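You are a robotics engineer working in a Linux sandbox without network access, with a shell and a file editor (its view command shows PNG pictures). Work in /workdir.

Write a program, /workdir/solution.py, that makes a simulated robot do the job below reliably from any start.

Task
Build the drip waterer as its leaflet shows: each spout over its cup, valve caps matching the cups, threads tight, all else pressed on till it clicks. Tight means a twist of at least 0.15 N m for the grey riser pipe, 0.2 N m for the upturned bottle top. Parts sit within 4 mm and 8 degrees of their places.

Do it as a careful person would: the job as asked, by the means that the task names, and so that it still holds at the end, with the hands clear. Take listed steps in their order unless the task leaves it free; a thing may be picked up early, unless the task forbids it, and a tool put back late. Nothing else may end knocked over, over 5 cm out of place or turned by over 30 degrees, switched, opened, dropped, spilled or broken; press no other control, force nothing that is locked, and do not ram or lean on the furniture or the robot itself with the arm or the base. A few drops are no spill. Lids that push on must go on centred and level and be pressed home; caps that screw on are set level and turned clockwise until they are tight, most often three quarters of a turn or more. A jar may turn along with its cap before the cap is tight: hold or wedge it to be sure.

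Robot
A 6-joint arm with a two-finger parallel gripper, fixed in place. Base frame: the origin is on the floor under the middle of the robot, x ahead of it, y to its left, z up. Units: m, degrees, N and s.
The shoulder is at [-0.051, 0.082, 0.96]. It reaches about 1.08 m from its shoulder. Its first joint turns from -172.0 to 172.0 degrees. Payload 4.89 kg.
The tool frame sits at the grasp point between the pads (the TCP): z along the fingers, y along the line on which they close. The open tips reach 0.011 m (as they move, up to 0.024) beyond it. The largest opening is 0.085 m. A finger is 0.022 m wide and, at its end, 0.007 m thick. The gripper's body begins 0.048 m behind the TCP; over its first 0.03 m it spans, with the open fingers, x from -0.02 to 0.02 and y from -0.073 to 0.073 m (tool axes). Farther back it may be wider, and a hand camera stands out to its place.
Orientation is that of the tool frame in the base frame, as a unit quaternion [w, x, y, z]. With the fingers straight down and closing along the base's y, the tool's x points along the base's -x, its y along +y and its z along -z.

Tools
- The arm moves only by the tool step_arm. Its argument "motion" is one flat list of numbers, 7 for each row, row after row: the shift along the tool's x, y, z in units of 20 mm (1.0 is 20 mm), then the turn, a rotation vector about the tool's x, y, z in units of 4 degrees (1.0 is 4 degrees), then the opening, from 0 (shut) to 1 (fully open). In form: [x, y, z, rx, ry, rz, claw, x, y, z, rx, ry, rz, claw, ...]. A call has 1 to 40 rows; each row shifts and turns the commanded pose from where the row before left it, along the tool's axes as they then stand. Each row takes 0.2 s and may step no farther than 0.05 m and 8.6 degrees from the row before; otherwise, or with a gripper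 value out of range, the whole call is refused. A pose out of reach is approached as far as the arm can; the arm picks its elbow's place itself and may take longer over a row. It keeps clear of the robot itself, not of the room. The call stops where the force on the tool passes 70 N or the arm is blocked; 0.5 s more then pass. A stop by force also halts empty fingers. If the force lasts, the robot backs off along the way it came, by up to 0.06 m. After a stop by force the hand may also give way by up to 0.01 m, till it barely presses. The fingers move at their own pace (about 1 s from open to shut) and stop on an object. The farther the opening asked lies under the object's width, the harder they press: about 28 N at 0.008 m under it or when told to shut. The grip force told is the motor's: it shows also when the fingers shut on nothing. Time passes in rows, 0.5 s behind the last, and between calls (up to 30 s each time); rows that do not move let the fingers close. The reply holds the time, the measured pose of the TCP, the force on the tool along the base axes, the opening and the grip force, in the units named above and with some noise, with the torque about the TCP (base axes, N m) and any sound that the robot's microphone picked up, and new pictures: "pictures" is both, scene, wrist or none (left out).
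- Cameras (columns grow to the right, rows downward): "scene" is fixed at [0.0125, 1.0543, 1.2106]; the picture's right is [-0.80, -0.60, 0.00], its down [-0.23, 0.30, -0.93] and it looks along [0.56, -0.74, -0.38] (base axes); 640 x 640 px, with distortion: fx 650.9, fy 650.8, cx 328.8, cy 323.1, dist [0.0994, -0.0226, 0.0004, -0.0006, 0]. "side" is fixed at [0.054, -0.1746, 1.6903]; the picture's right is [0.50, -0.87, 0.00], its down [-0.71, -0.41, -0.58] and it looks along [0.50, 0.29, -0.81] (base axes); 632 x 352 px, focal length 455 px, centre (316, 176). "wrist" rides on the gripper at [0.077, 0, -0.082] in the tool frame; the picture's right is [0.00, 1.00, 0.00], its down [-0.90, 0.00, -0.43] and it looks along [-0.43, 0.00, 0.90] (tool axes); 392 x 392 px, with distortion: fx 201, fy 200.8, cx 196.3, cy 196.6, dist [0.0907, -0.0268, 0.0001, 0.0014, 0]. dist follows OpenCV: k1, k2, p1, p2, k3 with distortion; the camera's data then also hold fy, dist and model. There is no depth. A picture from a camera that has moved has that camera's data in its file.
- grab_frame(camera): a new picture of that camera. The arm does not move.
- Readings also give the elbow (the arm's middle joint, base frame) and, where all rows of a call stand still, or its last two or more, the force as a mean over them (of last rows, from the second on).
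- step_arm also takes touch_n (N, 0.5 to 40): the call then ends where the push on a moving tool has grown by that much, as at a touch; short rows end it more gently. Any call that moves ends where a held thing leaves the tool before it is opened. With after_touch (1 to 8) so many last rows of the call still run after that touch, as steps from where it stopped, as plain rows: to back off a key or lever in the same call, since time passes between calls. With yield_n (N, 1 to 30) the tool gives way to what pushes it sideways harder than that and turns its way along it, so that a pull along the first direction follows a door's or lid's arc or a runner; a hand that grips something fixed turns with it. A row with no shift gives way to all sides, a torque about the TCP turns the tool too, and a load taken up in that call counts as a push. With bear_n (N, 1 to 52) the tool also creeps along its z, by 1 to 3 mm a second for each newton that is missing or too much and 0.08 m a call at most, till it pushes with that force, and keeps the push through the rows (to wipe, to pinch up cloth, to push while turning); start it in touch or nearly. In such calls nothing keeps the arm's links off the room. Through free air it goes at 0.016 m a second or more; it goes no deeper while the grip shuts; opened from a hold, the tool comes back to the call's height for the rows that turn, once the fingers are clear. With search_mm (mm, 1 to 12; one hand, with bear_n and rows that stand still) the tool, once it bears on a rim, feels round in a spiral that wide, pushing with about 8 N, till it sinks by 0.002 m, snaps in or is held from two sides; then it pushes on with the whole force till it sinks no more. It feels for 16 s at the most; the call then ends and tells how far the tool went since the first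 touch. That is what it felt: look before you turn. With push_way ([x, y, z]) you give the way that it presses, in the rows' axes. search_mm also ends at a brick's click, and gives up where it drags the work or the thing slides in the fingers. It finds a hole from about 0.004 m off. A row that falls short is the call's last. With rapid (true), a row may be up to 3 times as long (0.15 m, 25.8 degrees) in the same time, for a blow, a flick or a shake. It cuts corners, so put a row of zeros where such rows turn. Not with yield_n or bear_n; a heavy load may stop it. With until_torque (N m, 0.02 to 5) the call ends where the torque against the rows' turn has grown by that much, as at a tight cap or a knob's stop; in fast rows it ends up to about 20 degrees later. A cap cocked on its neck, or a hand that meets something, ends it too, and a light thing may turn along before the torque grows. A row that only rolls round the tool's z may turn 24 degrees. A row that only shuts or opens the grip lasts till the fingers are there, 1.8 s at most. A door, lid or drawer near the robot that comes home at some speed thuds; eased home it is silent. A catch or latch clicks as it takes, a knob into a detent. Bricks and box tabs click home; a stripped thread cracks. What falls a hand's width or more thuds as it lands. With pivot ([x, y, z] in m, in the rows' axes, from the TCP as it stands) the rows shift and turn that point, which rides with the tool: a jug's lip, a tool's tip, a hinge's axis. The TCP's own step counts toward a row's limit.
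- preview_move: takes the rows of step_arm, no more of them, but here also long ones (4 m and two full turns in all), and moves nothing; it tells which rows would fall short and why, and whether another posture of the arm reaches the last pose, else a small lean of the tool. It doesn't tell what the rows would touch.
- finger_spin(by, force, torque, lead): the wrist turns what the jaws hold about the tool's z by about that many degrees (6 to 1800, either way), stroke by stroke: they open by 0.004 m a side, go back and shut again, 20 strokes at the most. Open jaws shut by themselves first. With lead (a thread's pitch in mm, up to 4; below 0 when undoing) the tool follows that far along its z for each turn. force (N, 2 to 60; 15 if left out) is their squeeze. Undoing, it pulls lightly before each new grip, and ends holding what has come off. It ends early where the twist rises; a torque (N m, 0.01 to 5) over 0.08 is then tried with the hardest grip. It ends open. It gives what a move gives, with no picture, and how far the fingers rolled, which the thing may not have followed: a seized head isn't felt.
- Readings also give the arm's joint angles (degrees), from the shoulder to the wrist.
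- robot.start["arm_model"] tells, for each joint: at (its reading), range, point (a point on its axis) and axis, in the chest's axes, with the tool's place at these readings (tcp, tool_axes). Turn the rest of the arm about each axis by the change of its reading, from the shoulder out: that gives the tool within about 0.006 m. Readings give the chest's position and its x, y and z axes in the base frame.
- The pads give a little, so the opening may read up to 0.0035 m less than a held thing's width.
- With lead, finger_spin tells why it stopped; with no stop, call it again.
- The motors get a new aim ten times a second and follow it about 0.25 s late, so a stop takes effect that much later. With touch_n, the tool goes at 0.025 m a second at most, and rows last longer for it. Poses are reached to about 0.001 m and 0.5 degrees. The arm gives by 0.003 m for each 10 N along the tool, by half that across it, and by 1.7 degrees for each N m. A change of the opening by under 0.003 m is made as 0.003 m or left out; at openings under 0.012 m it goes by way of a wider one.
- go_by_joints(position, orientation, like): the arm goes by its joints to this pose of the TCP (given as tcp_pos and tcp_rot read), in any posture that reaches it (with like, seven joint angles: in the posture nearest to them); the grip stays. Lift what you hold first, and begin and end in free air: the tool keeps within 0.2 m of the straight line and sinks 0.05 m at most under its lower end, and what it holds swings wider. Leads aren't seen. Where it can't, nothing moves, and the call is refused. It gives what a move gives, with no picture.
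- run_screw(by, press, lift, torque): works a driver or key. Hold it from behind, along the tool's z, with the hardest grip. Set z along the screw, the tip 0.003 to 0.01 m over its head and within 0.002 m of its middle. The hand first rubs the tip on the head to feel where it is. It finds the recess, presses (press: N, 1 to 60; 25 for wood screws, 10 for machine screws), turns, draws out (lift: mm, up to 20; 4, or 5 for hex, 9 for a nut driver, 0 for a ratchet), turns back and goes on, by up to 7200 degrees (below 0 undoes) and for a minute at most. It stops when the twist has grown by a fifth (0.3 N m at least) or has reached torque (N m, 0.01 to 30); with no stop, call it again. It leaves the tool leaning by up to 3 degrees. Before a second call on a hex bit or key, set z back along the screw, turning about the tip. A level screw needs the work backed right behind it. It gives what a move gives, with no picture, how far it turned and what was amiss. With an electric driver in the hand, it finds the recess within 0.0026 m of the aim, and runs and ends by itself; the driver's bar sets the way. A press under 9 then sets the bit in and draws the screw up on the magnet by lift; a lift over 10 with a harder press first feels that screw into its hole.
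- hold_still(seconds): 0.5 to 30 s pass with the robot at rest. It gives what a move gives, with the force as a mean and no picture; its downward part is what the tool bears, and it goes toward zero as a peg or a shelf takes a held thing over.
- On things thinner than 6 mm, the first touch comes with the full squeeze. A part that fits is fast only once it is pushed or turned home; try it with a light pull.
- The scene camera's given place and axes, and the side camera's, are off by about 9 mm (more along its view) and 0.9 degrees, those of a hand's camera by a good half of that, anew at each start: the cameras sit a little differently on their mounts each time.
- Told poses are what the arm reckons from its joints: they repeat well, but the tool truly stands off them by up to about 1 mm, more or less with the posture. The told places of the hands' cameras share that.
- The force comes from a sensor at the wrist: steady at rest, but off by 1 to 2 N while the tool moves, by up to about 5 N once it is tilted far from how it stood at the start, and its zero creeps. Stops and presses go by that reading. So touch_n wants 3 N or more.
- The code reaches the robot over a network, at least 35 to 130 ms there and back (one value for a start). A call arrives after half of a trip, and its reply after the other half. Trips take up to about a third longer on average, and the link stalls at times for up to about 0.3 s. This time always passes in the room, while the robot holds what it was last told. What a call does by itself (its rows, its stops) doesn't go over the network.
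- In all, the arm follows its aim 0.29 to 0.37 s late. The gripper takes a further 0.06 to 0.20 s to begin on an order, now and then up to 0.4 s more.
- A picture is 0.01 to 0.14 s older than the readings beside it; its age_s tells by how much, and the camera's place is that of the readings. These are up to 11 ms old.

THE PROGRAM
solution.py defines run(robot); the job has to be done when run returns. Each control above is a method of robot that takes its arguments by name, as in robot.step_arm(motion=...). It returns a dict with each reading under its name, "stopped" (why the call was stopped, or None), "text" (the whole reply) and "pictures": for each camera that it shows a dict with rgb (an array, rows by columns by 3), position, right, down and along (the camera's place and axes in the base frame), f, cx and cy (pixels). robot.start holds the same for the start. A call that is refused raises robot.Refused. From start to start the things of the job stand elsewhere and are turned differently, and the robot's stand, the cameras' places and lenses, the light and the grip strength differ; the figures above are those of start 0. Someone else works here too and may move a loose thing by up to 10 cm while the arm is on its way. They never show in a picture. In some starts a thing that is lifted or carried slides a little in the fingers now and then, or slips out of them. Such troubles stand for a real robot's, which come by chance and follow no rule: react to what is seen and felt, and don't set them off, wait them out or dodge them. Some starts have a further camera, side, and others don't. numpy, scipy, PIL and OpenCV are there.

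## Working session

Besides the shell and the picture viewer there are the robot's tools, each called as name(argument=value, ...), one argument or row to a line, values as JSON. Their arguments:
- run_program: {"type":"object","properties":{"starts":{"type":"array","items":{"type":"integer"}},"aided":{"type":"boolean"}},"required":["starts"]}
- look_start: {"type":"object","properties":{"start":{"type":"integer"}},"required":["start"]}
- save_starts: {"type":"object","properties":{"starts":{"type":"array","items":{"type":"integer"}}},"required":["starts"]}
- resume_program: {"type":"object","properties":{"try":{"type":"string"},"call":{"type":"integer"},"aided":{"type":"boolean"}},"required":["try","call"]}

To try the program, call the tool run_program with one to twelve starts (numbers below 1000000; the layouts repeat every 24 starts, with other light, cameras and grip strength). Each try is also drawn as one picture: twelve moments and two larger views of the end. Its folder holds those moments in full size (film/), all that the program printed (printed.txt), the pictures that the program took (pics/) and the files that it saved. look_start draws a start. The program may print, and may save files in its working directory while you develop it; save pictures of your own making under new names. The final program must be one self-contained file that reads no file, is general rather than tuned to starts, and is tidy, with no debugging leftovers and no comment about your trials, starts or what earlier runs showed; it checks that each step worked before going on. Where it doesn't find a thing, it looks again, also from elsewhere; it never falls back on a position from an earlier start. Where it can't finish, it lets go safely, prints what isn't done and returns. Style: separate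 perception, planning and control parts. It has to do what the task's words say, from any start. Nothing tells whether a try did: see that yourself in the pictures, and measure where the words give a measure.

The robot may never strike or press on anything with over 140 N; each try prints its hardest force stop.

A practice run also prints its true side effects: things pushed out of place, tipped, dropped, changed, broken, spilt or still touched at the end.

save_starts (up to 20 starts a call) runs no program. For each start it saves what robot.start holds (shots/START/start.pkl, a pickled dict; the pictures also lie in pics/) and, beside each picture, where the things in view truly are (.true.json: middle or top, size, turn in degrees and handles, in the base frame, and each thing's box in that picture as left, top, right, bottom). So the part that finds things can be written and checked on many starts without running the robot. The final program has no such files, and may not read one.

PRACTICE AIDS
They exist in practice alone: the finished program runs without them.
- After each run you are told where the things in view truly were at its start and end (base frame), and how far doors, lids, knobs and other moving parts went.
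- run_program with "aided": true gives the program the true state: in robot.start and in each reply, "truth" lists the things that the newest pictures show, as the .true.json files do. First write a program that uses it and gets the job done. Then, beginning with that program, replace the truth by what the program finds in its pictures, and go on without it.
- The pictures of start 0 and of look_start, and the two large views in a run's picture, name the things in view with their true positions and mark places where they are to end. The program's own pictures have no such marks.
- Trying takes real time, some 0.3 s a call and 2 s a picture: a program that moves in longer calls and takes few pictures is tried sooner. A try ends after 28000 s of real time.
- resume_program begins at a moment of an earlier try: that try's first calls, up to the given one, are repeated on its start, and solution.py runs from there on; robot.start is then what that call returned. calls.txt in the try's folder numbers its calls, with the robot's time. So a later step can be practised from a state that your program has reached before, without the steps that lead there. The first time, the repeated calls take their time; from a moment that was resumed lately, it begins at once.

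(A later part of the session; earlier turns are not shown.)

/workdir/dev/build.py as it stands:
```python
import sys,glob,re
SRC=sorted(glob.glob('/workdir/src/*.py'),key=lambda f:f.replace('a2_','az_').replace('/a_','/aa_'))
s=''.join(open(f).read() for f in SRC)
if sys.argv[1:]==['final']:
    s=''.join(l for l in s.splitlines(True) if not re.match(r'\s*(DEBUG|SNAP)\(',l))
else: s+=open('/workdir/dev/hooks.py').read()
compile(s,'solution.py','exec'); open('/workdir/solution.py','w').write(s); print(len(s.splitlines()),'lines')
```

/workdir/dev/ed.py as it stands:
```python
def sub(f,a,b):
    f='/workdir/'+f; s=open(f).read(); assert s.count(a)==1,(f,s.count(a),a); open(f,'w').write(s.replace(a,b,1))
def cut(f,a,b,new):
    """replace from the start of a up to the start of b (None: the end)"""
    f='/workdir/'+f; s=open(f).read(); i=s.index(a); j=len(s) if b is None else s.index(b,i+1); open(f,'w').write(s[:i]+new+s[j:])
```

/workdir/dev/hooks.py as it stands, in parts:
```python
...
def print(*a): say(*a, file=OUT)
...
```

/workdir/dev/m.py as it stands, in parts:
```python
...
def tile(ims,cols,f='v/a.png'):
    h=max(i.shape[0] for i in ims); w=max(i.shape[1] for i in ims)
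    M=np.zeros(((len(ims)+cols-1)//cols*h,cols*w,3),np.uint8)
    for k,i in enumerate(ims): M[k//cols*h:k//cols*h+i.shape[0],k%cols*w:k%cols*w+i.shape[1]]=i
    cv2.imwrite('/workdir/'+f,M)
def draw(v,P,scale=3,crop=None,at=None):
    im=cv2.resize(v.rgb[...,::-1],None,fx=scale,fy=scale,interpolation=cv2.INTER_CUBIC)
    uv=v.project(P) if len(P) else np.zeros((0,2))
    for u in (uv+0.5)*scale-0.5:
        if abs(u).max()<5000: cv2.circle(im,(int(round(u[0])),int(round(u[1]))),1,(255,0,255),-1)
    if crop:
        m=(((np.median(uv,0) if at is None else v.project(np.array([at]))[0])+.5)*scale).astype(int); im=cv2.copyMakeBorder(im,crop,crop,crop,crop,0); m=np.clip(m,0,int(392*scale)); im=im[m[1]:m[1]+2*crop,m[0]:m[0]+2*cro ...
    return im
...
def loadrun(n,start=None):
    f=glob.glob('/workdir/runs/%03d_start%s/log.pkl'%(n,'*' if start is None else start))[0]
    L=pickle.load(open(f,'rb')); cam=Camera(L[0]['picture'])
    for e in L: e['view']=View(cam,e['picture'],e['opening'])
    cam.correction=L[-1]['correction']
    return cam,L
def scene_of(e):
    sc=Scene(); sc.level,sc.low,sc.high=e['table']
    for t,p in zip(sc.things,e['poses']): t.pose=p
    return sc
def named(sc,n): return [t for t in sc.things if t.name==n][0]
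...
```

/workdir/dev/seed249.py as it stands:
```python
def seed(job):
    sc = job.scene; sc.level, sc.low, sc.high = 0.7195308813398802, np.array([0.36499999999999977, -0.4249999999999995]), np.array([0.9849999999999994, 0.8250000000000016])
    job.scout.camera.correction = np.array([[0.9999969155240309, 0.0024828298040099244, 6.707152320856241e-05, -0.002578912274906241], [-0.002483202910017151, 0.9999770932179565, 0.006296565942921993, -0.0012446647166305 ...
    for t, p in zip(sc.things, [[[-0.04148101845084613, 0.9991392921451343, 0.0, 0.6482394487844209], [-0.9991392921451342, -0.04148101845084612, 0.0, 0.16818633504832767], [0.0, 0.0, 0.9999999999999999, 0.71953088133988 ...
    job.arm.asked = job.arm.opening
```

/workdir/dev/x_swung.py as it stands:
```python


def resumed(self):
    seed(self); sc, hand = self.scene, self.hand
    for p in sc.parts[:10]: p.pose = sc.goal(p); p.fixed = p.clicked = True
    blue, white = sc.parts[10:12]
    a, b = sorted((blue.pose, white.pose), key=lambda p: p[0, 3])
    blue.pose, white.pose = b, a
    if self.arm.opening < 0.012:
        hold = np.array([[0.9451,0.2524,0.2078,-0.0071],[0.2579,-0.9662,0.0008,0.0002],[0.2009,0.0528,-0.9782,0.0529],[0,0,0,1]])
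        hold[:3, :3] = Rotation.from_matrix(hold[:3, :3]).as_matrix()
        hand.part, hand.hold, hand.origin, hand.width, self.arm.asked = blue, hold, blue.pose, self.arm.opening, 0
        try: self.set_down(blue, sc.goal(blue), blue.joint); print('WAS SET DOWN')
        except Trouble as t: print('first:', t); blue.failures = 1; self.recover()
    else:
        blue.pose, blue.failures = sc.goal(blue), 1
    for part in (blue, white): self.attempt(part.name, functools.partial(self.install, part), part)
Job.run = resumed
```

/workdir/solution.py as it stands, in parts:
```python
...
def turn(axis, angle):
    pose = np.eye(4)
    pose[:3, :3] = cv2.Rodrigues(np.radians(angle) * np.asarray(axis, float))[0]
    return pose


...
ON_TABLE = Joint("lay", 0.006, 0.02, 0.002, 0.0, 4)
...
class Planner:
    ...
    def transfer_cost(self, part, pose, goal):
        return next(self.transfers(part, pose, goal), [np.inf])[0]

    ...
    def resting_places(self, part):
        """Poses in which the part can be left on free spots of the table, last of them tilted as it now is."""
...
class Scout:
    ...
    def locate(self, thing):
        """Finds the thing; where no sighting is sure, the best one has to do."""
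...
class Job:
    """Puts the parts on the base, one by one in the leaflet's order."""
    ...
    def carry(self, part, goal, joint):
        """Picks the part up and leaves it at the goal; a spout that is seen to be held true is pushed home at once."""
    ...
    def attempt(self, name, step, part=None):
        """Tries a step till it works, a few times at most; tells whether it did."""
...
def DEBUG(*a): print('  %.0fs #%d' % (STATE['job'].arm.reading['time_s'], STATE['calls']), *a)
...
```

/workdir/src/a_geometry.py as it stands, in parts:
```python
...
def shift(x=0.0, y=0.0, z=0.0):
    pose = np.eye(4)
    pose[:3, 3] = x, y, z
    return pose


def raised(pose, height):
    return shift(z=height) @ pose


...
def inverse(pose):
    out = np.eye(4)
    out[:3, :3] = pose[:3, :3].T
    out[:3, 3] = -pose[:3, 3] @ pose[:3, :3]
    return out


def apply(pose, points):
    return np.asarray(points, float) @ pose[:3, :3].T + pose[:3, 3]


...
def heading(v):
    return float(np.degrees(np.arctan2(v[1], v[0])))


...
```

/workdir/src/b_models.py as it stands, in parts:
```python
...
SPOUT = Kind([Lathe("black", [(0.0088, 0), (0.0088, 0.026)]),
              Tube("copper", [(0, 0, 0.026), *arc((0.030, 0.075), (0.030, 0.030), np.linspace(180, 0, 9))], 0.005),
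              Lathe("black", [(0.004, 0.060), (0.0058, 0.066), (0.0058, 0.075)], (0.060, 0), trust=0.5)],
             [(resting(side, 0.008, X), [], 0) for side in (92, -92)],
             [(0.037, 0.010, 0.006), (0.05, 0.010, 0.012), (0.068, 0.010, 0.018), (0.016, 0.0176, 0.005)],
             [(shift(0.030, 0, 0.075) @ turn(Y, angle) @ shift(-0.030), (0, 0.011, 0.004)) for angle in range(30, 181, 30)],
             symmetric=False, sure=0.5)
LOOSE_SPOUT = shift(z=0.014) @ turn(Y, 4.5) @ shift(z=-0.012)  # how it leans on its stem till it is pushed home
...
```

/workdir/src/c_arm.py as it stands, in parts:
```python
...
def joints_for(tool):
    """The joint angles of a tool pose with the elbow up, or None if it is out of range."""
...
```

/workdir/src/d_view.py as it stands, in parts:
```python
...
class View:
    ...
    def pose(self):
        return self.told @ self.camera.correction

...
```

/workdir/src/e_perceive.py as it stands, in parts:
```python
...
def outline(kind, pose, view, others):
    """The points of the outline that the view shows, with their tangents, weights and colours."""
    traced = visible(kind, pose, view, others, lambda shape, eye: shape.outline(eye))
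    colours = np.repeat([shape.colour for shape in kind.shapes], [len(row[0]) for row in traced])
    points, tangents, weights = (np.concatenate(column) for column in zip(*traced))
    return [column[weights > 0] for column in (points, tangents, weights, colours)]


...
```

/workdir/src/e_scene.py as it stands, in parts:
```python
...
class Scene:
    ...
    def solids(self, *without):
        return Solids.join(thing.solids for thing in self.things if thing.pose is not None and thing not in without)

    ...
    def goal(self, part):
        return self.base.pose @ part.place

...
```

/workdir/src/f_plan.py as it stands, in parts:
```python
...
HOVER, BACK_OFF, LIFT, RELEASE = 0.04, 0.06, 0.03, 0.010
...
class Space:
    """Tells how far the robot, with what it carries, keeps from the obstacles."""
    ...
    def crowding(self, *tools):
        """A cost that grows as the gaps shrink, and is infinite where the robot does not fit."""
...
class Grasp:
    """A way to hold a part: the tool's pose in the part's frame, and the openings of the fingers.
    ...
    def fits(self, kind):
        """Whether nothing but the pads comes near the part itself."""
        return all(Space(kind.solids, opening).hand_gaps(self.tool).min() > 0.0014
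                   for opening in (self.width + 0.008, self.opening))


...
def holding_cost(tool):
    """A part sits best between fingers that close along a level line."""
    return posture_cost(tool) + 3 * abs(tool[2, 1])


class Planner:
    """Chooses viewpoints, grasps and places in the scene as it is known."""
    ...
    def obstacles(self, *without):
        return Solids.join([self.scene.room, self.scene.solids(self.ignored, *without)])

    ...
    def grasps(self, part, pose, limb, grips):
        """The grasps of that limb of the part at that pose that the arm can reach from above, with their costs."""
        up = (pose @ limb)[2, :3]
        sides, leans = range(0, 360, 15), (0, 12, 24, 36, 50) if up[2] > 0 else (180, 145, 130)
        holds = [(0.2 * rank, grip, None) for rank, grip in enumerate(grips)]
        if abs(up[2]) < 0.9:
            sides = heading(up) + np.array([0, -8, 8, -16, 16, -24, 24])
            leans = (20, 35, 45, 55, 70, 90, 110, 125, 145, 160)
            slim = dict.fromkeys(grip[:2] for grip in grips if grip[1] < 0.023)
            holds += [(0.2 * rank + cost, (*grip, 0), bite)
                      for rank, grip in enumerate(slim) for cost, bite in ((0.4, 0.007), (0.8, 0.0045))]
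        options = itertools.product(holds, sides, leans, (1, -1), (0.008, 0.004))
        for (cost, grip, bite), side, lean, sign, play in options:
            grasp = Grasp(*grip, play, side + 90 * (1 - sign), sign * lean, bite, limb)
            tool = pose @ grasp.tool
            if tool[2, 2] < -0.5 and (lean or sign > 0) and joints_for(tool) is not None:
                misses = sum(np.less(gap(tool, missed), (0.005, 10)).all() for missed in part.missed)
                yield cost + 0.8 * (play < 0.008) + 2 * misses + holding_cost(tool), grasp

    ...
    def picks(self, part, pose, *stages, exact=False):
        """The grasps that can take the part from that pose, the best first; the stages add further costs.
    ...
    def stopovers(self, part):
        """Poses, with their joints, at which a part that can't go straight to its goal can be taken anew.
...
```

```bash
cd /workdir; cut -c1-170 runs/056_start249/debug.txt | grep -v "checked\|weight" | head -90
```

```text
  852s #0 ===== blue cup's spout
  877s #9 confirm blue cup's spout 0.25 moved [ 0.0011  0.0006 -0.0023] 
  877s #9 searched for blue cup's spout 0.67 [[-0.722, -0.457, -0.52], [0.695, 0.122, 0.797]]
  900s #18 confirm blue cup's spout 0.68 moved [-0.0005 -0.0002  0.0009] 
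  912s #27 confirm blue cup 0.57 moved [0.     0.0002 0.    ] 
  912s #27 stopover blue cup's spout [[0.676, -0.505, -0.537], [0.477, -0.342, 0.772]]
  949s #29 grasp (0.016, 0, 0.008, -125, 0.0045, 0.0, 0.0, 0.0) 239.78334330673349
  949s #30 check blue cup's spout [0. 0. 0.] 
  955s #33 gripped 0.0177 0.0176
  974s #39 lowered [ 0.  -0.5 -5.8] [1.2, -0.1, 0.7]
  989s #50 confirm blue cup's spout 0.62 moved [-0.0064  0.0131 -0.0388] 
  989s #50 stopover blue cup's spout [[0.0, 0.0, 1.0], [0.664, 0.112, 0.764]]
  996s #52 grasp (0.037, 0, 0.008, -45, 0.0045, 0.0, 0.0, 0.0) 268.47927726765874
  996s #53 check blue cup's spout [-0.   0.9  0. ] 
  1002s #56 gripped 0.0101 0.01
  1003s #59 TEXT stopped in row 5: the held thing left the tool; the commanded pose is now the measured one
blue cup's spout: it slipped out of the fingers
  1007s #60 ===== blue cup's spout
  1020s #69 confirm blue cup's spout 0.74 moved [ 0.0002 -0.0008  0.    ] 
  1032s #78 confirm blue cup 0.56 moved [-0.0004 -0.0004  0.    ] 
  1038s #80 grasp (0.037, 0.006, 0.008, 0, None, 0.0, 0.0, 0.0) 180
  1038s #81 check blue cup's spout [0. 0. 0.] 
  1044s #84 gripped 0.0101 0.01
  1052s #88 check base [-0.4  0.1  0. ] 
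  1052s #88 in hand [-1.3  0.2 -5.2 -0.3] 0.63 6.9
  1062s #92 lowered [ 0.4 -0.2  2.6] [1.1, 0.6, 0.1]
  1062s #93 TEXT heard: snap
  1064s #93 pushed 22 [0.666  0.1126 0.8189] ['snap']
  1068s #96 check blue cup's spout [0. 0. 0.] 
  1068s #96 ===== white cup's spout
  1081s #105 confirm white cup's spout 0.02 moved [-0.003 -0.003  0.   ] 
  1081s #105 searched for white cup's spout 0.56 [[0.714, -0.7, -0.035], [0.468, -0.325, 0.728]]
  1094s #114 confirm white cup's spout 0.6 moved [0.0002 0.0002 0.    ] 
  1106s #123 confirm white cup 0.26 moved [-0.0022  0.0087  0.    ] 
  1118s #132 confirm white cup 0.35 moved [-0.0116  0.0086 -0.015 ] 
  1118s #132 searched for white cup 0.67 [[-0.463, 0.377, 0.802], [0.601, 0.04, 0.749]]
  1134s #141 confirm white cup 0.65 moved [ 0.      0.     -0.0005] 
  1149s #150 confirm base 0.67 moved [-0.     -0.0001  0.    ] 
white cup's spout: there is no way to take it
  1153s #151 ===== white cup's spout
  1166s #160 confirm white cup's spout 0.61 moved [-0.0001 -0.0001  0.    ] 
  1200s #190 elsewhere white cup's spout 0.48 
  1232s #199 confirm white cup's spout 0.28 moved [0.0048 0.0137 0.0036] 
  1246s #208 confirm white cup 0.67 moved [ 0.0001 -0.0002 -0.0003] 
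  1261s #217 confirm base 0.66 moved [-0.  0.  0.] 
white cup's spout: there is no way to take it
  1264s #218 ===== white cup's spout
  1278s #227 confirm white cup's spout 0.67 moved [0.0002 0.0002 0.003 ] 
  1291s #236 confirm white cup 0.64 moved [-0.0002 -0.0001  0.0001] 
  1305s #245 confirm base 0.66 moved [-0.      0.0001  0.    ] 
white cup's spout: there is no way to take it
  1309s #246 ===== white cup's spout
  1322s #255 confirm white cup's spout 0.69 moved [-0.0001 -0.0001  0.0002] 
  1336s #264 confirm white cup 0.65 moved [ 0.     -0.0002  0.0002] 
  1350s #273 confirm base 0.67 moved [-0.     -0.0001  0.    ] 
white cup's spout: there is no way to take it
  1354s #274 ===== white cup's spout
  1368s #283 confirm white cup's spout 0.58 moved [ 0.     -0.0001 -0.0032] 
  1402s #313 elsewhere white cup's spout 0.51 
  1433s #322 confirm white cup's spout 0.28 moved [-0.0098 -0.0135 -0.0081] 
  1448s #331 confirm white cup 0.63 moved [-0.      0.0002 -0.0004] 
  1462s #340 confirm base 0.66 moved [0.0001 0.0001 0.    ] 
white cup's spout: there is no way to take it
  1465s #341 ===== white cup's spout
  1479s #350 confirm white cup's spout 0.57 moved [-0.     -0.0002  0.    ] 
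  1492s #359 confirm white cup 0.63 moved [-0.0001 -0.0001  0.0008] 
  1506s #368 confirm base 0.65 moved [-0.0001 -0.0001  0.    ] 
white cup's spout: there is no way to take it
  1510s #369 ===== white cup's spout
  1523s #378 confirm white cup's spout 0.58 moved [-0.0001 -0.      0.    ] 
  1536s #387 confirm white cup 0.65 moved [ 0.0002  0.     -0.0007] 
  1551s #396 confirm base 0.67 moved [ 0. -0.  0.] 
white cup's spout: there is no way to take it
END ['white cup', "white cup's spout", 'drain cap', 'riser pipe', 'strainer', 'bottle top', 'lid'] robot 1555s real 966s cpu 546s pics 121
```

```bash
cd /workdir; cat > dev/y8.py <<'E'
exec(open('/workdir/dev/m.py').read())
cam,L=loadrun(56,249)
e=[e for e in L if e['call']==150][0]; sc=scene_of(e); c=named(sc,'white cup')
for p in sc.parts[:11]: p.fixed=p is not c
print(inverse(sc.goal(c))@c.pose)
vs=[x['view'] for x in L if 133<=x['call']<=141]+[x['view'] for x in L if 10<=x['call']<=18]
tile([draw(v,apply(c.pose,outline(c.kind,c.pose,v,sc.solids(c))[0]),2,200) for v in vs],3)
pl=Planner(sc); t=time.time()
for cost,g in itertools.islice(pl.picks(c,c.pose),5): print(round(cost,2),g.key,g.bearing)
print(time.time()-t)
obst=pl.obstacles(c)
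ok=[]
for grip in c.kind.grips+[(0.045,0.053,0.004),(0.04,0.054,0.004)]:
  for side in range(0,360,15):
    for lean in (0,12,-12,24,-24,36,-36,50,-50):
      for play in (0.008,0.004):
        g=Grasp(*grip,play,side,lean); tool=c.pose@g.tool
        if tool[2,2]>-0.5 or joints_for(tool) is None: continue
        a=Space(obst,g.opening).crowding(tool,tool@shift(z=-BACK_OFF))
        if a<np.inf and g.fits(c.kind): ok.append((round(a+holding_cost(tool),2),grip,side,lean,play,round(Space(obst,g.width).crowding(tool,raised(tool,LIFT)),2)))
print(len(ok)); [print(o) for o in sorted(ok)[:12]]; print(heading(c.pose[2,:3]))
t=time.time(); print(next(pl.stopovers(c),None),time.time()-t)
E
python dev/y8.py
```

```text
[[ 0.9719 -0.035   0.2327 -0.0001]
 [ 0.1608  0.8207 -0.5482  0.0005]
 [-0.1718  0.5702  0.8033  0.0107]
 [ 0.      0.      0.      1.    ]]
1.2420647144317627
204
(np.float64(1.68), (0.04, 0.054, 0.004), 60, 24, 0.004, np.float64(0.0))
(np.float64(1.68), (0.04, 0.054, 0.004), 60, 24, 0.008, np.float64(0.0))
(np.float64(1.68), (0.045, 0.053, 0.004), 60, 24, 0.004, np.float64(0.0))
(np.float64(1.68), (0.045, 0.053, 0.004), 60, 24, 0.008, np.float64(0.0))
(np.float64(1.71), (0.045, 0.053, 0.004), 60, 36, 0.004, np.float64(0.0))
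(np.float64(1.71), (0.045, 0.053, 0.004), 60, 36, 0.008, np.float64(0.0))
(np.float64(1.76), (0.04, 0.054, 0.004), 240, -24, 0.004, np.float64(0.0))
(np.float64(1.76), (0.04, 0.054, 0.004), 240, -24, 0.008, np.float64(0.0))
(np.float64(1.76), (0.045, 0.053, 0.004), 240, -24, 0.004, np.float64(0.0))
(np.float64(1.76), (0.045, 0.053, 0.004), 240, -24, 0.008, np.float64(0.0))
(np.float64(1.79), (0.033, 0.054, 0.009), 60, 12, 0.008, np.float64(0.19))
(np.float64(1.79), (0.04, 0.054, 0.004), 60, 12, 0.004, np.float64(0.0))
106.77018580999547
None 1.2400436401367188
```

View /workdir/v/a.png

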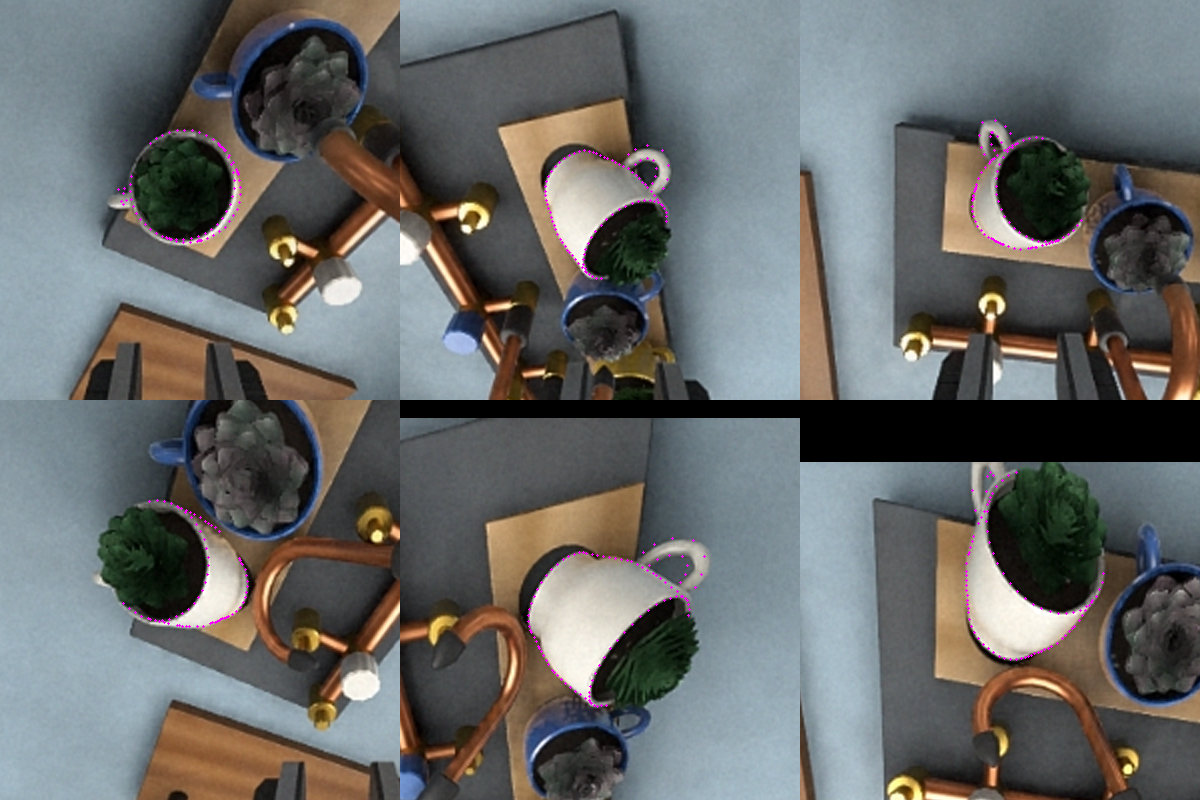

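```bash
cd /workdir; python - <<'E'
exec(open('dev/ed.py').read())
sub('src/f_plan.py','''            sides = heading(up) + np.array([0, -8, 8, -16, 16, -24, 24])
''','''            sides = heading(up) + np.array(range(-64, 65, 8) if up[2] > 0.6 else range(-24, 25, 8))
''')
E
python dev/y8.py | grep -v "^(np"; python dev/build.py; cat dev/seed249.py dev/x_swung.py >> solution.py
```

```text
[[ 0.9719 -0.035   0.2327 -0.0001]
 [ 0.1608  0.8207 -0.5482  0.0005]
 [-0.1718  0.5702  0.8033  0.0107]
 [ 0.      0.      0.      1.    ]]
2.23 (0.033, 0.009, 0.008, 20, None, np.float64(0.0), np.float64(0.0), np.float64(0.0)) 50.77018580999547
2.27 (0.033, 0.009, 0.008, -20, None, np.float64(0.0), np.float64(0.0), np.float64(0.0)) 230.77018580999547
2.43 (0.033, 0.009, 0.008, 35, None, np.float64(0.0), np.float64(0.0), np.float64(0.0)) 50.77018580999547
2.5 (0.033, 0.009, 0.008, -35, None, np.float64(0.0), np.float64(0.0), np.float64(0.0)) 230.77018580999547
2.61 (0.033, 0.009, 0.008, 20, None, np.float64(0.0), np.float64(0.0), np.float64(0.0)) 42.77018580999547
2.0648722648620605
204
106.77018580999547
(array([[ 0.5397, -0.8419,  0.    ,  0.4303],
       [ 0.8419,  0.5397,  0.    ,  0.5776],
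       [ 0.    ,  0.    ,  1.    ,  0.7195],
       [ 0.    ,  0.    ,  0.    ,  1.    ]]), Joint(fixing='lay', entry=0.006, play=0.02, capture=0.002, rim=0.0, force=4, torque=0.0)) 3.659059524536133
2518 lines
```

resume_program(
  try="054_start249",
  call=478,
)

```text
start 249: the program ran to its end; ended at 1272 s after 215 calls; force stops 0; side effects: none; picture: runs/057_start249/film.png
truly, at the start (base frame, m): slate waterer base middle [0.648, 0.169, 0.749], turned -92.0 degrees; red succulent cup middle [0.487, -0.084, 0.757], turned -81.0 degrees; orange strainer middle [0.56, 0.598, 0.74], turned -174.0 degrees; blue succulent cup middle [0.476, -0.194, 0.757], turned -115.0 degrees; white succulent cup middle [0.568, 0.491, 0.757], turned 126.0 degrees; yellow succulent cup middle [0.455, 0.559, 0.757], turned 80.0 degrees; blue valve cap middle [0.523, 0.409, 0.73], turned 176.0 degrees; yellow valve cap middle [0.821, 0.172, 0.73], turned 69.0 degrees; copper spout middle [0.692, -0.166, 0.787], turned -180.0 degrees; copper spout middle [0.632, -0.166, 0.787], turned -180.0 degrees; copper spout middle [0.752, -0.166, 0.787], turned -180.0 degrees; white valve cap middle [0.492, 0.267, 0.73], turned -8.0 degrees; copper spout middle [0.812, -0.165, 0.787], turned -180.0 degrees; black drain cap middle [0.405, 0.28, 0.73], turned -28.0 degrees; grey riser pipe middle [0.427, 0.343, 0.735], turned 8.0 degrees; red valve cap middle [0.479, 0.115, 0.73], turned 116.0 degrees
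truly, at the end (base frame, m): slate waterer base middle [0.648, 0.169, 0.749], turned -92.0 degrees; red succulent cup middle [0.603, 0.261, 0.775], turned -155.0 degrees; orange strainer middle [0.56, 0.598, 0.74], turned -174.0 degrees; blue succulent cup middle [0.596, 0.112, 0.775], turned -157.0 degrees; white succulent cup middle [0.593, 0.037, 0.775], turned -151.0 degrees; yellow succulent cup middle [0.598, 0.187, 0.775], turned -153.0 degrees; blue valve cap middle [0.702, 0.112, 0.775], turned 152.0 degrees; yellow valve cap middle [0.705, 0.187, 0.775], turned 65.0 degrees; copper spout middle [0.635, 0.115, 0.82], turned -94.0 degrees; copper spout middle [0.632, 0.04, 0.82], turned -92.0 degrees; copper spout middle [0.638, 0.189, 0.82], turned -92.0 degrees; white valve cap middle [0.699, 0.037, 0.775], turned -23.0 degrees; copper spout middle [0.641, 0.265, 0.82], turned -93.0 degrees; black drain cap middle [0.405, 0.28, 0.73], turned -28.0 degrees; grey riser pipe middle [0.427, 0.343, 0.735], turned 8.0 degrees; red valve cap middle [0.708, 0.262, 0.775], turned 125.0 degrees
END ['drain cap', 'riser pipe', 'strainer', 'bottle top', 'lid'] robot 1272s real 965s cpu 596s pics 50
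```

```bash
cd /workdir; cut -c1-150 runs/057_start249/debug.txt | grep -v "checked\|weight\|check " | head -60
```

```text
  825s #0 ===== blue cup's spout
  849s #9 confirm blue cup's spout 0.24 moved [ 0.0013  0.0007 -0.0016] 
  849s #9 searched for blue cup's spout 0.66 [[-0.732, -0.454, -0.508], [0.696, 0.122, 0.797]]
  872s #18 confirm blue cup's spout 0.68 moved [-0.0011  0.0002  0.0019] 
  884s #27 confirm blue cup 0.57 moved [-0.0003  0.0001  0.    ] 
  884s #27 stopover blue cup's spout [[0.677, -0.506, -0.535], [0.477, -0.342, 0.772]]
  921s #29 grasp (0.016, 0, 0.008, -110, 0.007, 0.0, 0.0, 0.0) 240.19136422447042
  927s #33 gripped 0.0177 0.0176
  946s #39 lowered [-0.2  0.1 -4.4] [0.5, -0.8, -0.2]
  961s #50 confirm blue cup's spout 0.63 moved [-0.008   0.0077 -0.0401] 
  961s #50 stopover blue cup's spout [[0.0, 0.0, 1.0], [0.664, 0.112, 0.764]]
  968s #52 grasp (0.037, 0, 0.008, -45, 0.0045, 0.0, 0.0, 0.0) 269.74006637271236
  974s #56 gripped 0.0101 0.01
  992s #63 lowered [ 0.5  0.8 12.3] [2.2, -1.2, -2.0]
  998s #66 lowered [-0.1 -0.3 15.5] [2.4, -1.2, -0.8]
  1002s #69 lowered [ 0.   0.2 12.9] [3.1, -0.6, -1.4]
  1007s #72 lowered [-0.1  0.3 14.3] [1.8, -1.8, -0.9]
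  1013s #75 lowered [ 0.1 -1.   3.2] [2.4, -0.4, 0.4]
  1031s #86 confirm blue cup's spout 0.67 moved [ 0.0006 -0.0014 -0.0012] 
  1043s #95 confirm blue cup's spout 0.66 moved [ 0.0001 -0.0003  0.    ] 
  1047s #97 grasp (0.037, 0.006, 0.008, 0, None, 0.0, 0.0, 0.0) 180
  1052s #101 gripped 0.0101 0.01
  1056s #103 pushed 22 [0.6641 0.1124 0.8211] []
  1056s #104 TEXT heard: snap
  1059s #104 pushed 40 [0.6641 0.1127 0.8198] ['snap']
  1062s #107 ===== white cup's spout
  1075s #116 confirm white cup's spout 0.73 moved [ 0.0002 -0.0003  0.    ] 
  1087s #125 confirm white cup 0.2 moved [0.     0.0072 0.    ] 
  1098s #134 confirm white cup 0.31 moved [-0.0107  0.0069 -0.018 ] 
  1098s #134 searched for white cup 0.69 [[-0.459, 0.387, 0.8], [0.601, 0.039, 0.749]]
  1118s #143 confirm white cup 0.62 moved [ 0.     -0.0003 -0.0003] 
  1133s #152 confirm base 0.67 moved [-0.0002 -0.      0.    ] 
  1133s #152 stopover white cup [[0.0, 0.0, 1.0], [0.528, -0.35, 0.72]]
  1143s #154 grasp (0.033, 0.009, 0.008, 20, None, 0.0, 0.0, 0.0) 56.78557534070745
  1150s #158 gripped 0.0528 0.054
  1166s #164 lowered [-0.4 -0.9  9.4] [1.2, 0.2, 0.4]
  1183s #175 confirm white cup 0.58 moved [-0.0075 -0.005  -0.0093] 
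  1191s #177 grasp (0.033, 0.009, 0.008, 0, None, 0.0, 0.0, 0.0) 195
  1197s #181 gripped 0.0536 0.054
  1222s #188 lowered [0.4 0.4 0.9] [1.3, 0.9, 1.7]
  1238s #199 confirm white cup 0.57 moved [0.0013 0.0004 0.    ] 
  1244s #201 grasp (0.037, 0.006, 0.008, 0, None, 0.0, 0.0, 0.0) 180
  1249s #205 gripped 0.0101 0.01
  1257s #209 in hand [-2.   0.5 -2.3  0.3] 0.63 3.9
  1266s #211 lowered [-0.4  0.2  0.6] [0.6, 0.0, 2.2]
  1266s #212 TEXT heard: snap
  1269s #212 pushed 22 [0.6611 0.0376 0.8184] ['snap']
END ['drain cap', 'riser pipe', 'strainer', 'bottle top', 'lid'] robot 1272s real 965s cpu 596s pics 50
```

```bash
cd /workdir; cat > dev/y9.py <<'E'
exec(open('/workdir/dev/m.py').read())
cam,L=loadrun(57,249)
for call in (27,50):
    e=[e for e in L if e['call']>call][0] if call==50 else [e for e in L if e['call']==call][0]; sc=scene_of(e); c=named(sc,"blue cup's spout")
    print(c.pose[:3,2:].T)
    g0=SPOUT.grips; SPOUT.grips=[]
    pl=Planner(sc); t=time.time()
    for cost,g in itertools.islice(pl.picks(c,c.pose),6): print(round(cost,2),np.round(np.array(g.key,float),4),round(g.bearing))
    print(time.time()-t); SPOUT.grips=g0
E
python dev/y9.py
```

```text
[[-0.712  -0.4553 -0.5346]
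 [ 0.6945  0.122   0.7986]]
0.71 [  0.      0.004   0.008 -55.        nan   0.06    0.      0.075] 300
0.87 [  0.      0.004   0.008 -45.        nan   0.06    0.      0.075] 300
0.89 [ 0.     0.004  0.008 55.       nan  0.06   0.     0.075] 120
0.98 [  0.      0.004   0.008 -55.        nan   0.06    0.      0.075] 292
1.06 [ 0.     0.004  0.008 45.       nan  0.06   0.     0.075] 120
1.12 [  0.      0.004   0.008 -45.        nan   0.06    0.      0.075] 292
2.8896355628967285
[[ 0.789  -0.6134 -0.0349]
 [ 0.4688 -0.3347  0.7275]]
2.29 [ 0.      0.      0.008  70.      0.0045  0.06    0.      0.075 ] 90
2.43 [  0.       0.       0.008  110.       0.0045   0.06     0.       0.075 ] 90
2.43 [ 0.      0.      0.008  70.      0.0045  0.056   0.      0.09  ] 89
2.52 [   0.        0.        0.008  -110.        0.0045    0.004     0.        0.09  ] 269
2.56 [  0.       0.       0.008  110.       0.0045   0.056    0.       0.09  ] 89
2.6 [  0.       0.       0.008  -70.       0.0045   0.06     0.       0.075 ] 270
3.0405001640319824
```

```bash
cd /workdir; cat > dev/x_limb.py <<'E'


def resumed(self):
    seed(self); sc, hand = self.scene, self.hand
    for p in sc.parts[:10]: p.pose = sc.goal(p); p.fixed = p.clicked = True
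    blue, white = sc.parts[10:12]
    white.pose = min((blue.pose, white.pose), key=lambda p: p[0, 3])
    blue.pose, blue.failures = sc.goal(blue), 1
    def move():
        self.scout.locate(blue)
        grips, SPOUT.grips = SPOUT.grips, []
        try:
            pose = next(p for p in self.planner.resting_places(blue) if abs(p[2, 2]) < 0.9 and np.linalg.norm((p - blue.pose)[:2, 3]) > 0.08
                        and self.planner.transfer_cost(blue, blue.pose, p) < np.inf)
            DEBUG('to', pose[:3, 2:].T.round(3).tolist())
            self.carry(blue, pose, ON_TABLE)
        finally: SPOUT.grips = grips
    for _ in range(3): self.attempt('limb', move, blue)
    self.scout.locate(blue)
Job.run = resumed
E
python dev/build.py; cat dev/seed249.py dev/x_limb.py >> solution.py
```

```text
2518 lines
```

resume_program(
  try="054_start249",
  call=478,
)

```text
start 249: the program ran to its end; ended at 1040 s after 85 calls; force stops 0; side effects: none; picture: runs/058_start249/film.png
truly, at the start (base frame, m): slate waterer base middle [0.648, 0.169, 0.749], turned -92.0 degrees; red succulent cup middle [0.487, -0.084, 0.757], turned -81.0 degrees; orange strainer middle [0.56, 0.598, 0.74], turned -174.0 degrees; blue succulent cup middle [0.476, -0.194, 0.757], turned -115.0 degrees; white succulent cup middle [0.568, 0.491, 0.757], turned 126.0 degrees; yellow succulent cup middle [0.455, 0.559, 0.757], turned 80.0 degrees; blue valve cap middle [0.523, 0.409, 0.73], turned 176.0 degrees; yellow valve cap middle [0.821, 0.172, 0.73], turned 69.0 degrees; copper spout middle [0.692, -0.166, 0.787], turned -180.0 degrees; copper spout middle [0.632, -0.166, 0.787], turned -180.0 degrees; copper spout middle [0.752, -0.166, 0.787],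 turned -180.0 degrees; white valve cap middle [0.492, 0.267, 0.73], turned -8.0 degrees; copper spout middle [0.812, -0.165, 0.787], turned -180.0 degrees; black drain cap middle [0.405, 0.28, 0.73], turned -28.0 degrees; grey riser pipe middle [0.427, 0.343, 0.735], turned 8.0 degrees; red valve cap middle [0.479, 0.115, 0.73], turned 116.0 degrees
truly, at the end (base frame, m): slate waterer base middle [0.648, 0.169, 0.749], turned -92.0 degrees; red succulent cup middle [0.603, 0.261, 0.775], turned -155.0 degrees; orange strainer middle [0.56, 0.598, 0.74], turned -174.0 degrees; blue succulent cup middle [0.596, 0.112, 0.775], turned -157.0 degrees; white succulent cup middle [0.578, 0.048, 0.778], turned -141.0 degrees; yellow succulent cup middle [0.599, 0.187, 0.775], turned -153.0 degrees; blue valve cap middle [0.702, 0.112, 0.775], turned 152.0 degrees; yellow valve cap middle [0.705, 0.187, 0.775], turned 65.0 degrees; copper spout middle [0.535, -0.355, 0.727], turned -117.0 degrees; copper spout middle [0.632, -0.166, 0.787], turned -180.0 degrees; copper spout middle [0.638, 0.189, 0.82], turned -92.0 degrees; white valve cap middle [0.699, 0.037, 0.775], turned -23.0 degrees; copper spout middle [0.641, 0.265, 0.82], turned -93.0 degrees; black drain cap middle [0.405, 0.28, 0.73], turned -28.0 degrees; grey riser pipe middle [0.427, 0.343, 0.735], turned 8.0 degrees; red valve cap middle [0.708, 0.262, 0.775], turned 125.0 degrees
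END ["blue cup's spout", "white cup's spout", 'drain cap', 'riser pipe', 'strainer', 'bottle top', 'lid'] robot 1040s real 518s cpu 367s pics 18
```

```bash
cd /workdir; cut -c1-150 runs/058_start249/debug.txt | grep -v "checked\|weight\|check " | head -60
```

```text
  825s #0 ===== limb
  836s #9 confirm blue cup's spout 0.25 moved [ 0.0005 -0.0002  0.0006] 
  836s #9 searched for blue cup's spout 0.67 [[-0.727, -0.454, -0.514], [0.695, 0.122, 0.798]]
  857s #18 confirm blue cup's spout 0.68 moved [-0.0005 -0.0001  0.0011] 
  857s #18 to [[0.676, -0.506, -0.536], [0.477, -0.343, 0.772]]
  893s #20 grasp (0, 0.004, 0.008, 55, None, 0.06, 0.0, 0.075) 119.59678619835822
  899s #24 gripped 0.0123 0.011
  915s #29 lowered [ 1.1 -0.3  0.8] [1.1, 0.6, 1.3]
  918s #31 ===== limb
  930s #40 confirm blue cup's spout 0.69 moved [ 0.0059  0.0297 -0.0421] 
  930s #40 to [[0.598, 0.801, -0.035], [0.525, -0.416, 0.728]]
  942s #42 grasp (0, 0, 0.008, 70, 0.0045, 0.06, 0.0, 0.075) 90.86373942684918
  948s #46 gripped 0.0123 0.011
  964s #51 lowered [ 0.1 -0.   2.3] [1.7, -0.6, 0.5]
  967s #53 ===== limb
  982s #62 confirm blue cup's spout 0.69 moved [ 0.002  -0.0003  0.0007] 
  982s #62 to [[-0.598, -0.801, -0.035], [0.545, -0.294, 0.728]]
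  997s #64 grasp (0, 0, 0.008, -70, 0.0045, 0.06, 0.0, 0.075) 271.0333468621875
  1002s #68 gripped 0.0123 0.011
  1022s #74 lowered [0.7 0.  2.4] [1.1, 0.2, 0.3]
  1040s #85 confirm blue cup's spout 0.69 moved [-0.0033 -0.0004 -0.002 ] 
END ["blue cup's spout", "white cup's spout", 'drain cap', 'riser pipe', 'strainer', 'bottle top', 'lid'] robot 1040s real 518s cpu 367s pics 18
```

```bash
cd /workdir; python - <<'E'
exec(open('dev/ed.py').read())
sub('src/b_models.py','''             [(shift(0.030, 0, 0.075) @ turn(Y, angle) @ shift(-0.030), (0, 0.011, 0.004)) for angle in range(30, 181, 30)],
''','''             [(shift(0.030, 0, 0.075) @ turn(Y, angle) @ shift(-0.030), (0, 0.0115, 0.004))
              for angle in range(30, 181, 30)],
''')
E
python dev/build.py final; python dev/lint.py; awk 'length>120' solution.py; diff /tmp/final_v5.py solution.py
```

```text
2443 lines
unused []
skin 284 {'eye'}
undefined {'exact'}
[]
318a319
>     limbs: where else they may take it if it lies wedged, as (frame with its z along the limb, grip in that frame).
324,325c325,327
<     def __init__(self, shapes, rests=(), grips=(), symmetric=True, sure=0.4, taper=0.0):
<         self.shapes, self.grips, self.symmetric, self.sure, self.taper = shapes, grips, symmetric, sure, taper
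---
>     def __init__(self, shapes, rests=(), grips=(), limbs=(), symmetric=True, sure=0.4, taper=0.0):
>         self.shapes, self.grips, self.limbs = shapes, grips, limbs
>         self.symmetric, self.sure, self.taper = symmetric, sure, taper
410a413,414
>              [(shift(0.030, 0, 0.075) @ turn(Y, angle) @ shift(-0.030), (0, 0.0115, 0.004))
>               for angle in range(30, 181, 30)],
436c440,441
< ON_TABLE = Joint("rest", 0.006, 0.02, 0.002, 0.0, 4)
---
> ON_TABLE = Joint("lay", 0.006, 0.02, 0.002, 0.0, 4)
> ON_TABLE_BY_FEEL = ON_TABLE._replace(entry=0.04, play=0.1)
1065,1066c1070,1071
< def slid_spout(pose, view):
<     """The pose of a held spout if its bend shows that it has moved in the fingers, else None."""
---
> def held_spout(pose, view):
>     """The pose of a held spout: the given one, another if its bend shows a slide, or None if it has swung away."""
1084c1089,1091
<     return found if max(scores) > 0.3 and apart(SPOUT, pose, found) > 0.0055 else None
---
>     if max(scores) > 0.25 and apart(SPOUT, pose, found) < 0.0055:
>         return pose
>     return found if max(scores) > 0.42 else None
1499,1500c1506,1507
<     def __init__(self, height, width, depth, play, bearing, lean, bite=None):
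<         self.key, self.bearing, self.lean = (height, depth, play, lean, bite), bearing, lean
---
>     def __init__(self, height, width, depth, play, bearing, lean, bite=None, limb=UPRIGHT):
>         self.key, self.bearing, self.lean = (height, depth, play, lean, bite, *limb[:3, 3]), bearing, lean
1508c1515
<         pads = flat(0, 0, height, bearing) @ shift(aside) @ FLIP @ turn(Y, lean)
---
>         pads = limb @ flat(0, 0, height, bearing) @ shift(aside) @ FLIP @ turn(Y, lean)
1554,1559c1561,1567
<     def grasps(self, part, pose):
<         """The grasps of the part at that pose that the arm can reach from above, with their costs."""
<         sides, leans = range(0, 360, 15), (0, 12, 24, 36, 50) if pose[2, 2] > 0 else (180, 145, 130)
<         holds = [(0.2 * rank, grip, None) for rank, grip in enumerate(part.kind.grips)]
<         if abs(pose[2, 2]) < 0.9:
<             sides = heading(pose[2, :3]) + np.array([0, -8, 8, -16, 16, -24, 24])
---
>     def grasps(self, part, pose, limb, grips):
>         """The grasps of that limb of the part at that pose that the arm can reach from above, with their costs."""
>         up = (pose @ limb)[2, :3]
>         sides, leans = range(0, 360, 15), (0, 12, 24, 36, 50) if up[2] > 0 else (180, 145, 130)
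>         holds = [(0.2 * rank, grip, None) for rank, grip in enumerate(grips)]
>         if abs(up[2]) < 0.9:
>             sides = heading(up) + np.array(range(-64, 65, 8) if up[2] > 0.6 else range(-24, 25, 8))
1561c1569
<             slim = dict.fromkeys(grip[:2] for grip in part.kind.grips if grip[1] < 0.023)
---
>             slim = dict.fromkeys(grip[:2] for grip in grips if grip[1] < 0.023)
1566c1574
<             grasp = Grasp(*grip, play, side + 90 * (1 - sign), sign * lean, bite)
---
>             grasp = Grasp(*grip, play, side + 90 * (1 - sign), sign * lean, bite, limb)
1581,1582c1589,1593
<     def picks(self, part, pose, *stages):
<         """The grasps that can take the part from that pose, the best first; the stages add further costs."""
---
>     def picks(self, part, pose, *stages, exact=False):
>         """The grasps that can take the part from that pose, the best first; the stages add further costs.
> 
>         Those on its limbs come last, and will not do where it has to be held exactly.
>         """
1593c1604,1608
<         return cheapest(self.grasps(part, pose), *stages[:-1], approach, lift, *stages[-1:])
---
>         stages = *stages[:-1], approach, lift, *stages[-1:]
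>         yield from cheapest(self.grasps(part, pose, UPRIGHT, part.kind.grips), *stages)
>         if not exact:
>             options = (self.grasps(part, pose, limb, [grip]) for limb, grip in part.kind.limbs)
>             yield from cheapest(itertools.chain.from_iterable(options), *stages)
1597c1612
<         costs = {}
---
>         costs, upright = {}, goal[2, 2] > 0.9
1600c1615
<             return (grasp.lean / 45) ** 2 if goal[2, 2] > 0.9 else 0.0
---
>             return upright * (grasp.lean / 45) ** 2
1608c1623,1624
<         return self.picks(part, pose, lambda grasp: least(grasp) if least(grasp) < 2.2 else np.inf, setting)
---
>         return self.picks(part, pose, lambda grasp: least(grasp) if least(grasp) < 2.2 else np.inf, setting,
>                           exact=upright)
1620,1623c1636,1639
<         """The loose parts that should be moved first: those that could roll away, then one that crowds the hand."""
<         places = [part.centre, self.scene.goal(part)[:3, 3]]
<         near = [other for other in self.scene.parts if other.pose is not None and other is not part
<                 and not other.fixed and other.kind is not SPOUT and other.solids.distance(places).min() < 0.12]
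---
>         """The loose parts to be moved first: those at the goal or apt to roll away, then one that crowds the hand."""
>         goal, spheres = self.scene.goal(part), part.kind.spheres
>         near = [other for other in self.scene.parts if other.pose is not None and other is not part and not other.fixed
>                 and other.kind is not SPOUT and other.solids.distance([part.centre, goal[:3, 3]]).min() < 0.12]
1625c1641,1642
<                     if self.scene.is_perched(other) and other.solids.distance([part.centre])[0] < 0.06]
---
>                     if (other.solids.distance(apply(goal, spheres[:, :3])) - spheres[:, 3]).min() < 0.003
>                     or self.scene.is_perched(other) and other.solids.distance([part.centre])[0] < 0.06]
1894a1912,1920
>     def doubt_hold(self, reason):
>         """Calls the step off. A spout is reckoned to hang from the fingertips, as its weight would swing it."""
>         part, tips = self.part, shift(z=tip_reach(self.width) - 0.006)
>         if part.kind is SPOUT:
>             holds = (tips @ turn(Y, angle) @ inverse(tips) @ self.hold for angle in range(0, 360, 10))
>             self.hold = min(holds, key=lambda hold: apply(self.arm.pose @ hold, part.kind.centre)[2])
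>             part.pose = self.arm.pose @ self.hold
>         raise Trouble(reason)
> 
1921,1922c1947,1951
<         self.feel(raised(tool, -0.003), joint.force, step=0.001)
<         return self.arm.pose[2, 3] - tool[2, 3]
---
>         touched = self.feel(raised(tool, -joint.entry if joint.fixing == "lay" else -0.003), joint.force, step=0.001)
>         height = self.arm.pose[2, 3] - tool[2, 3]
>         if not touched and height < -0.0025 and joint.fixing != "lay":
>             self.doubt_hold("it meets nothing at its seat")
>         return height
2115c2144
<         """Close looks at the places where the thing may be: first where it was, then wherever the pictures suggest."""
---
>         """Close looks at where the thing may be: where it was, wherever the pictures suggest, and last at its seat."""
2136a2166,2167
>         if thing.upset:
>             yield self.inspect(thing, scene.goal(thing))
2172,2176c2203,2210
<         watched = hand.part.kind is SPOUT and faces_camera(hand.hold)
<         pose = slid_spout(view.tool @ hand.hold, view) if watched else None
<         if pose is not None:
<             hand.part.pose, hand.hold = pose, inverse(view.tool) @ pose
<         return pose is not None
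---
>         if hand.part.kind is not SPOUT or not faces_camera(hand.hold):
>             return False
>         expected = view.tool @ hand.hold
>         pose = held_spout(expected, view)
>         if pose is None:
>             hand.doubt_hold("it has swung round in the fingers")
>         hand.part.pose, hand.hold = pose, inverse(view.tool) @ pose
>         return pose is not expected
2260c2294
<             if joint is not ON_TABLE:
---
>             if joint.fixing != "lay":
2283c2317
<         part.clicked = self.arm.clicked and joint is not ON_TABLE
---
>         part.clicked = self.arm.clicked and joint.fixing != "lay"
2326,2327c2360,2361
<         if not self.scout.confirms(part, self.scout.inspect(part, part.pose)):
<             part.fixed = False
---
>         if not (part.fixed and self.scout.confirms(part, self.scout.inspect(part, part.pose))):
>             part.fixed, part.failures = False, part.failures + 1
2329a2364,2369
>     def may_have_upset(self, part):
>         """Whether a mishap may have upset the part that this one is to cover, and that is still open to view."""
>         if part.kind is SPOUT:
>             return any(other.failures for other in self.scene.parts)
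>         return part.beneath and part.failures and gap(part.pose, self.scene.goal(part))[0] > 0.04
> 
2336,2337c2376,2377
<             if part.beneath and part.failures:
<                 self.make_sure_of(part.beneath)
---
>             if self.may_have_upset(part):
>                 self.make_sure_of(part.after)
2359c2399
<                     return self.set_down(part, pose, ON_TABLE)
---
>                     return self.set_down(part, pose, ON_TABLE_BY_FEEL)
```

```bash
cd /workdir; cp solution.py /tmp/final_v6.py; rm -rf /tmp/src_bak10; cp -r src /tmp/src_bak10
```

```text
(no output)
```

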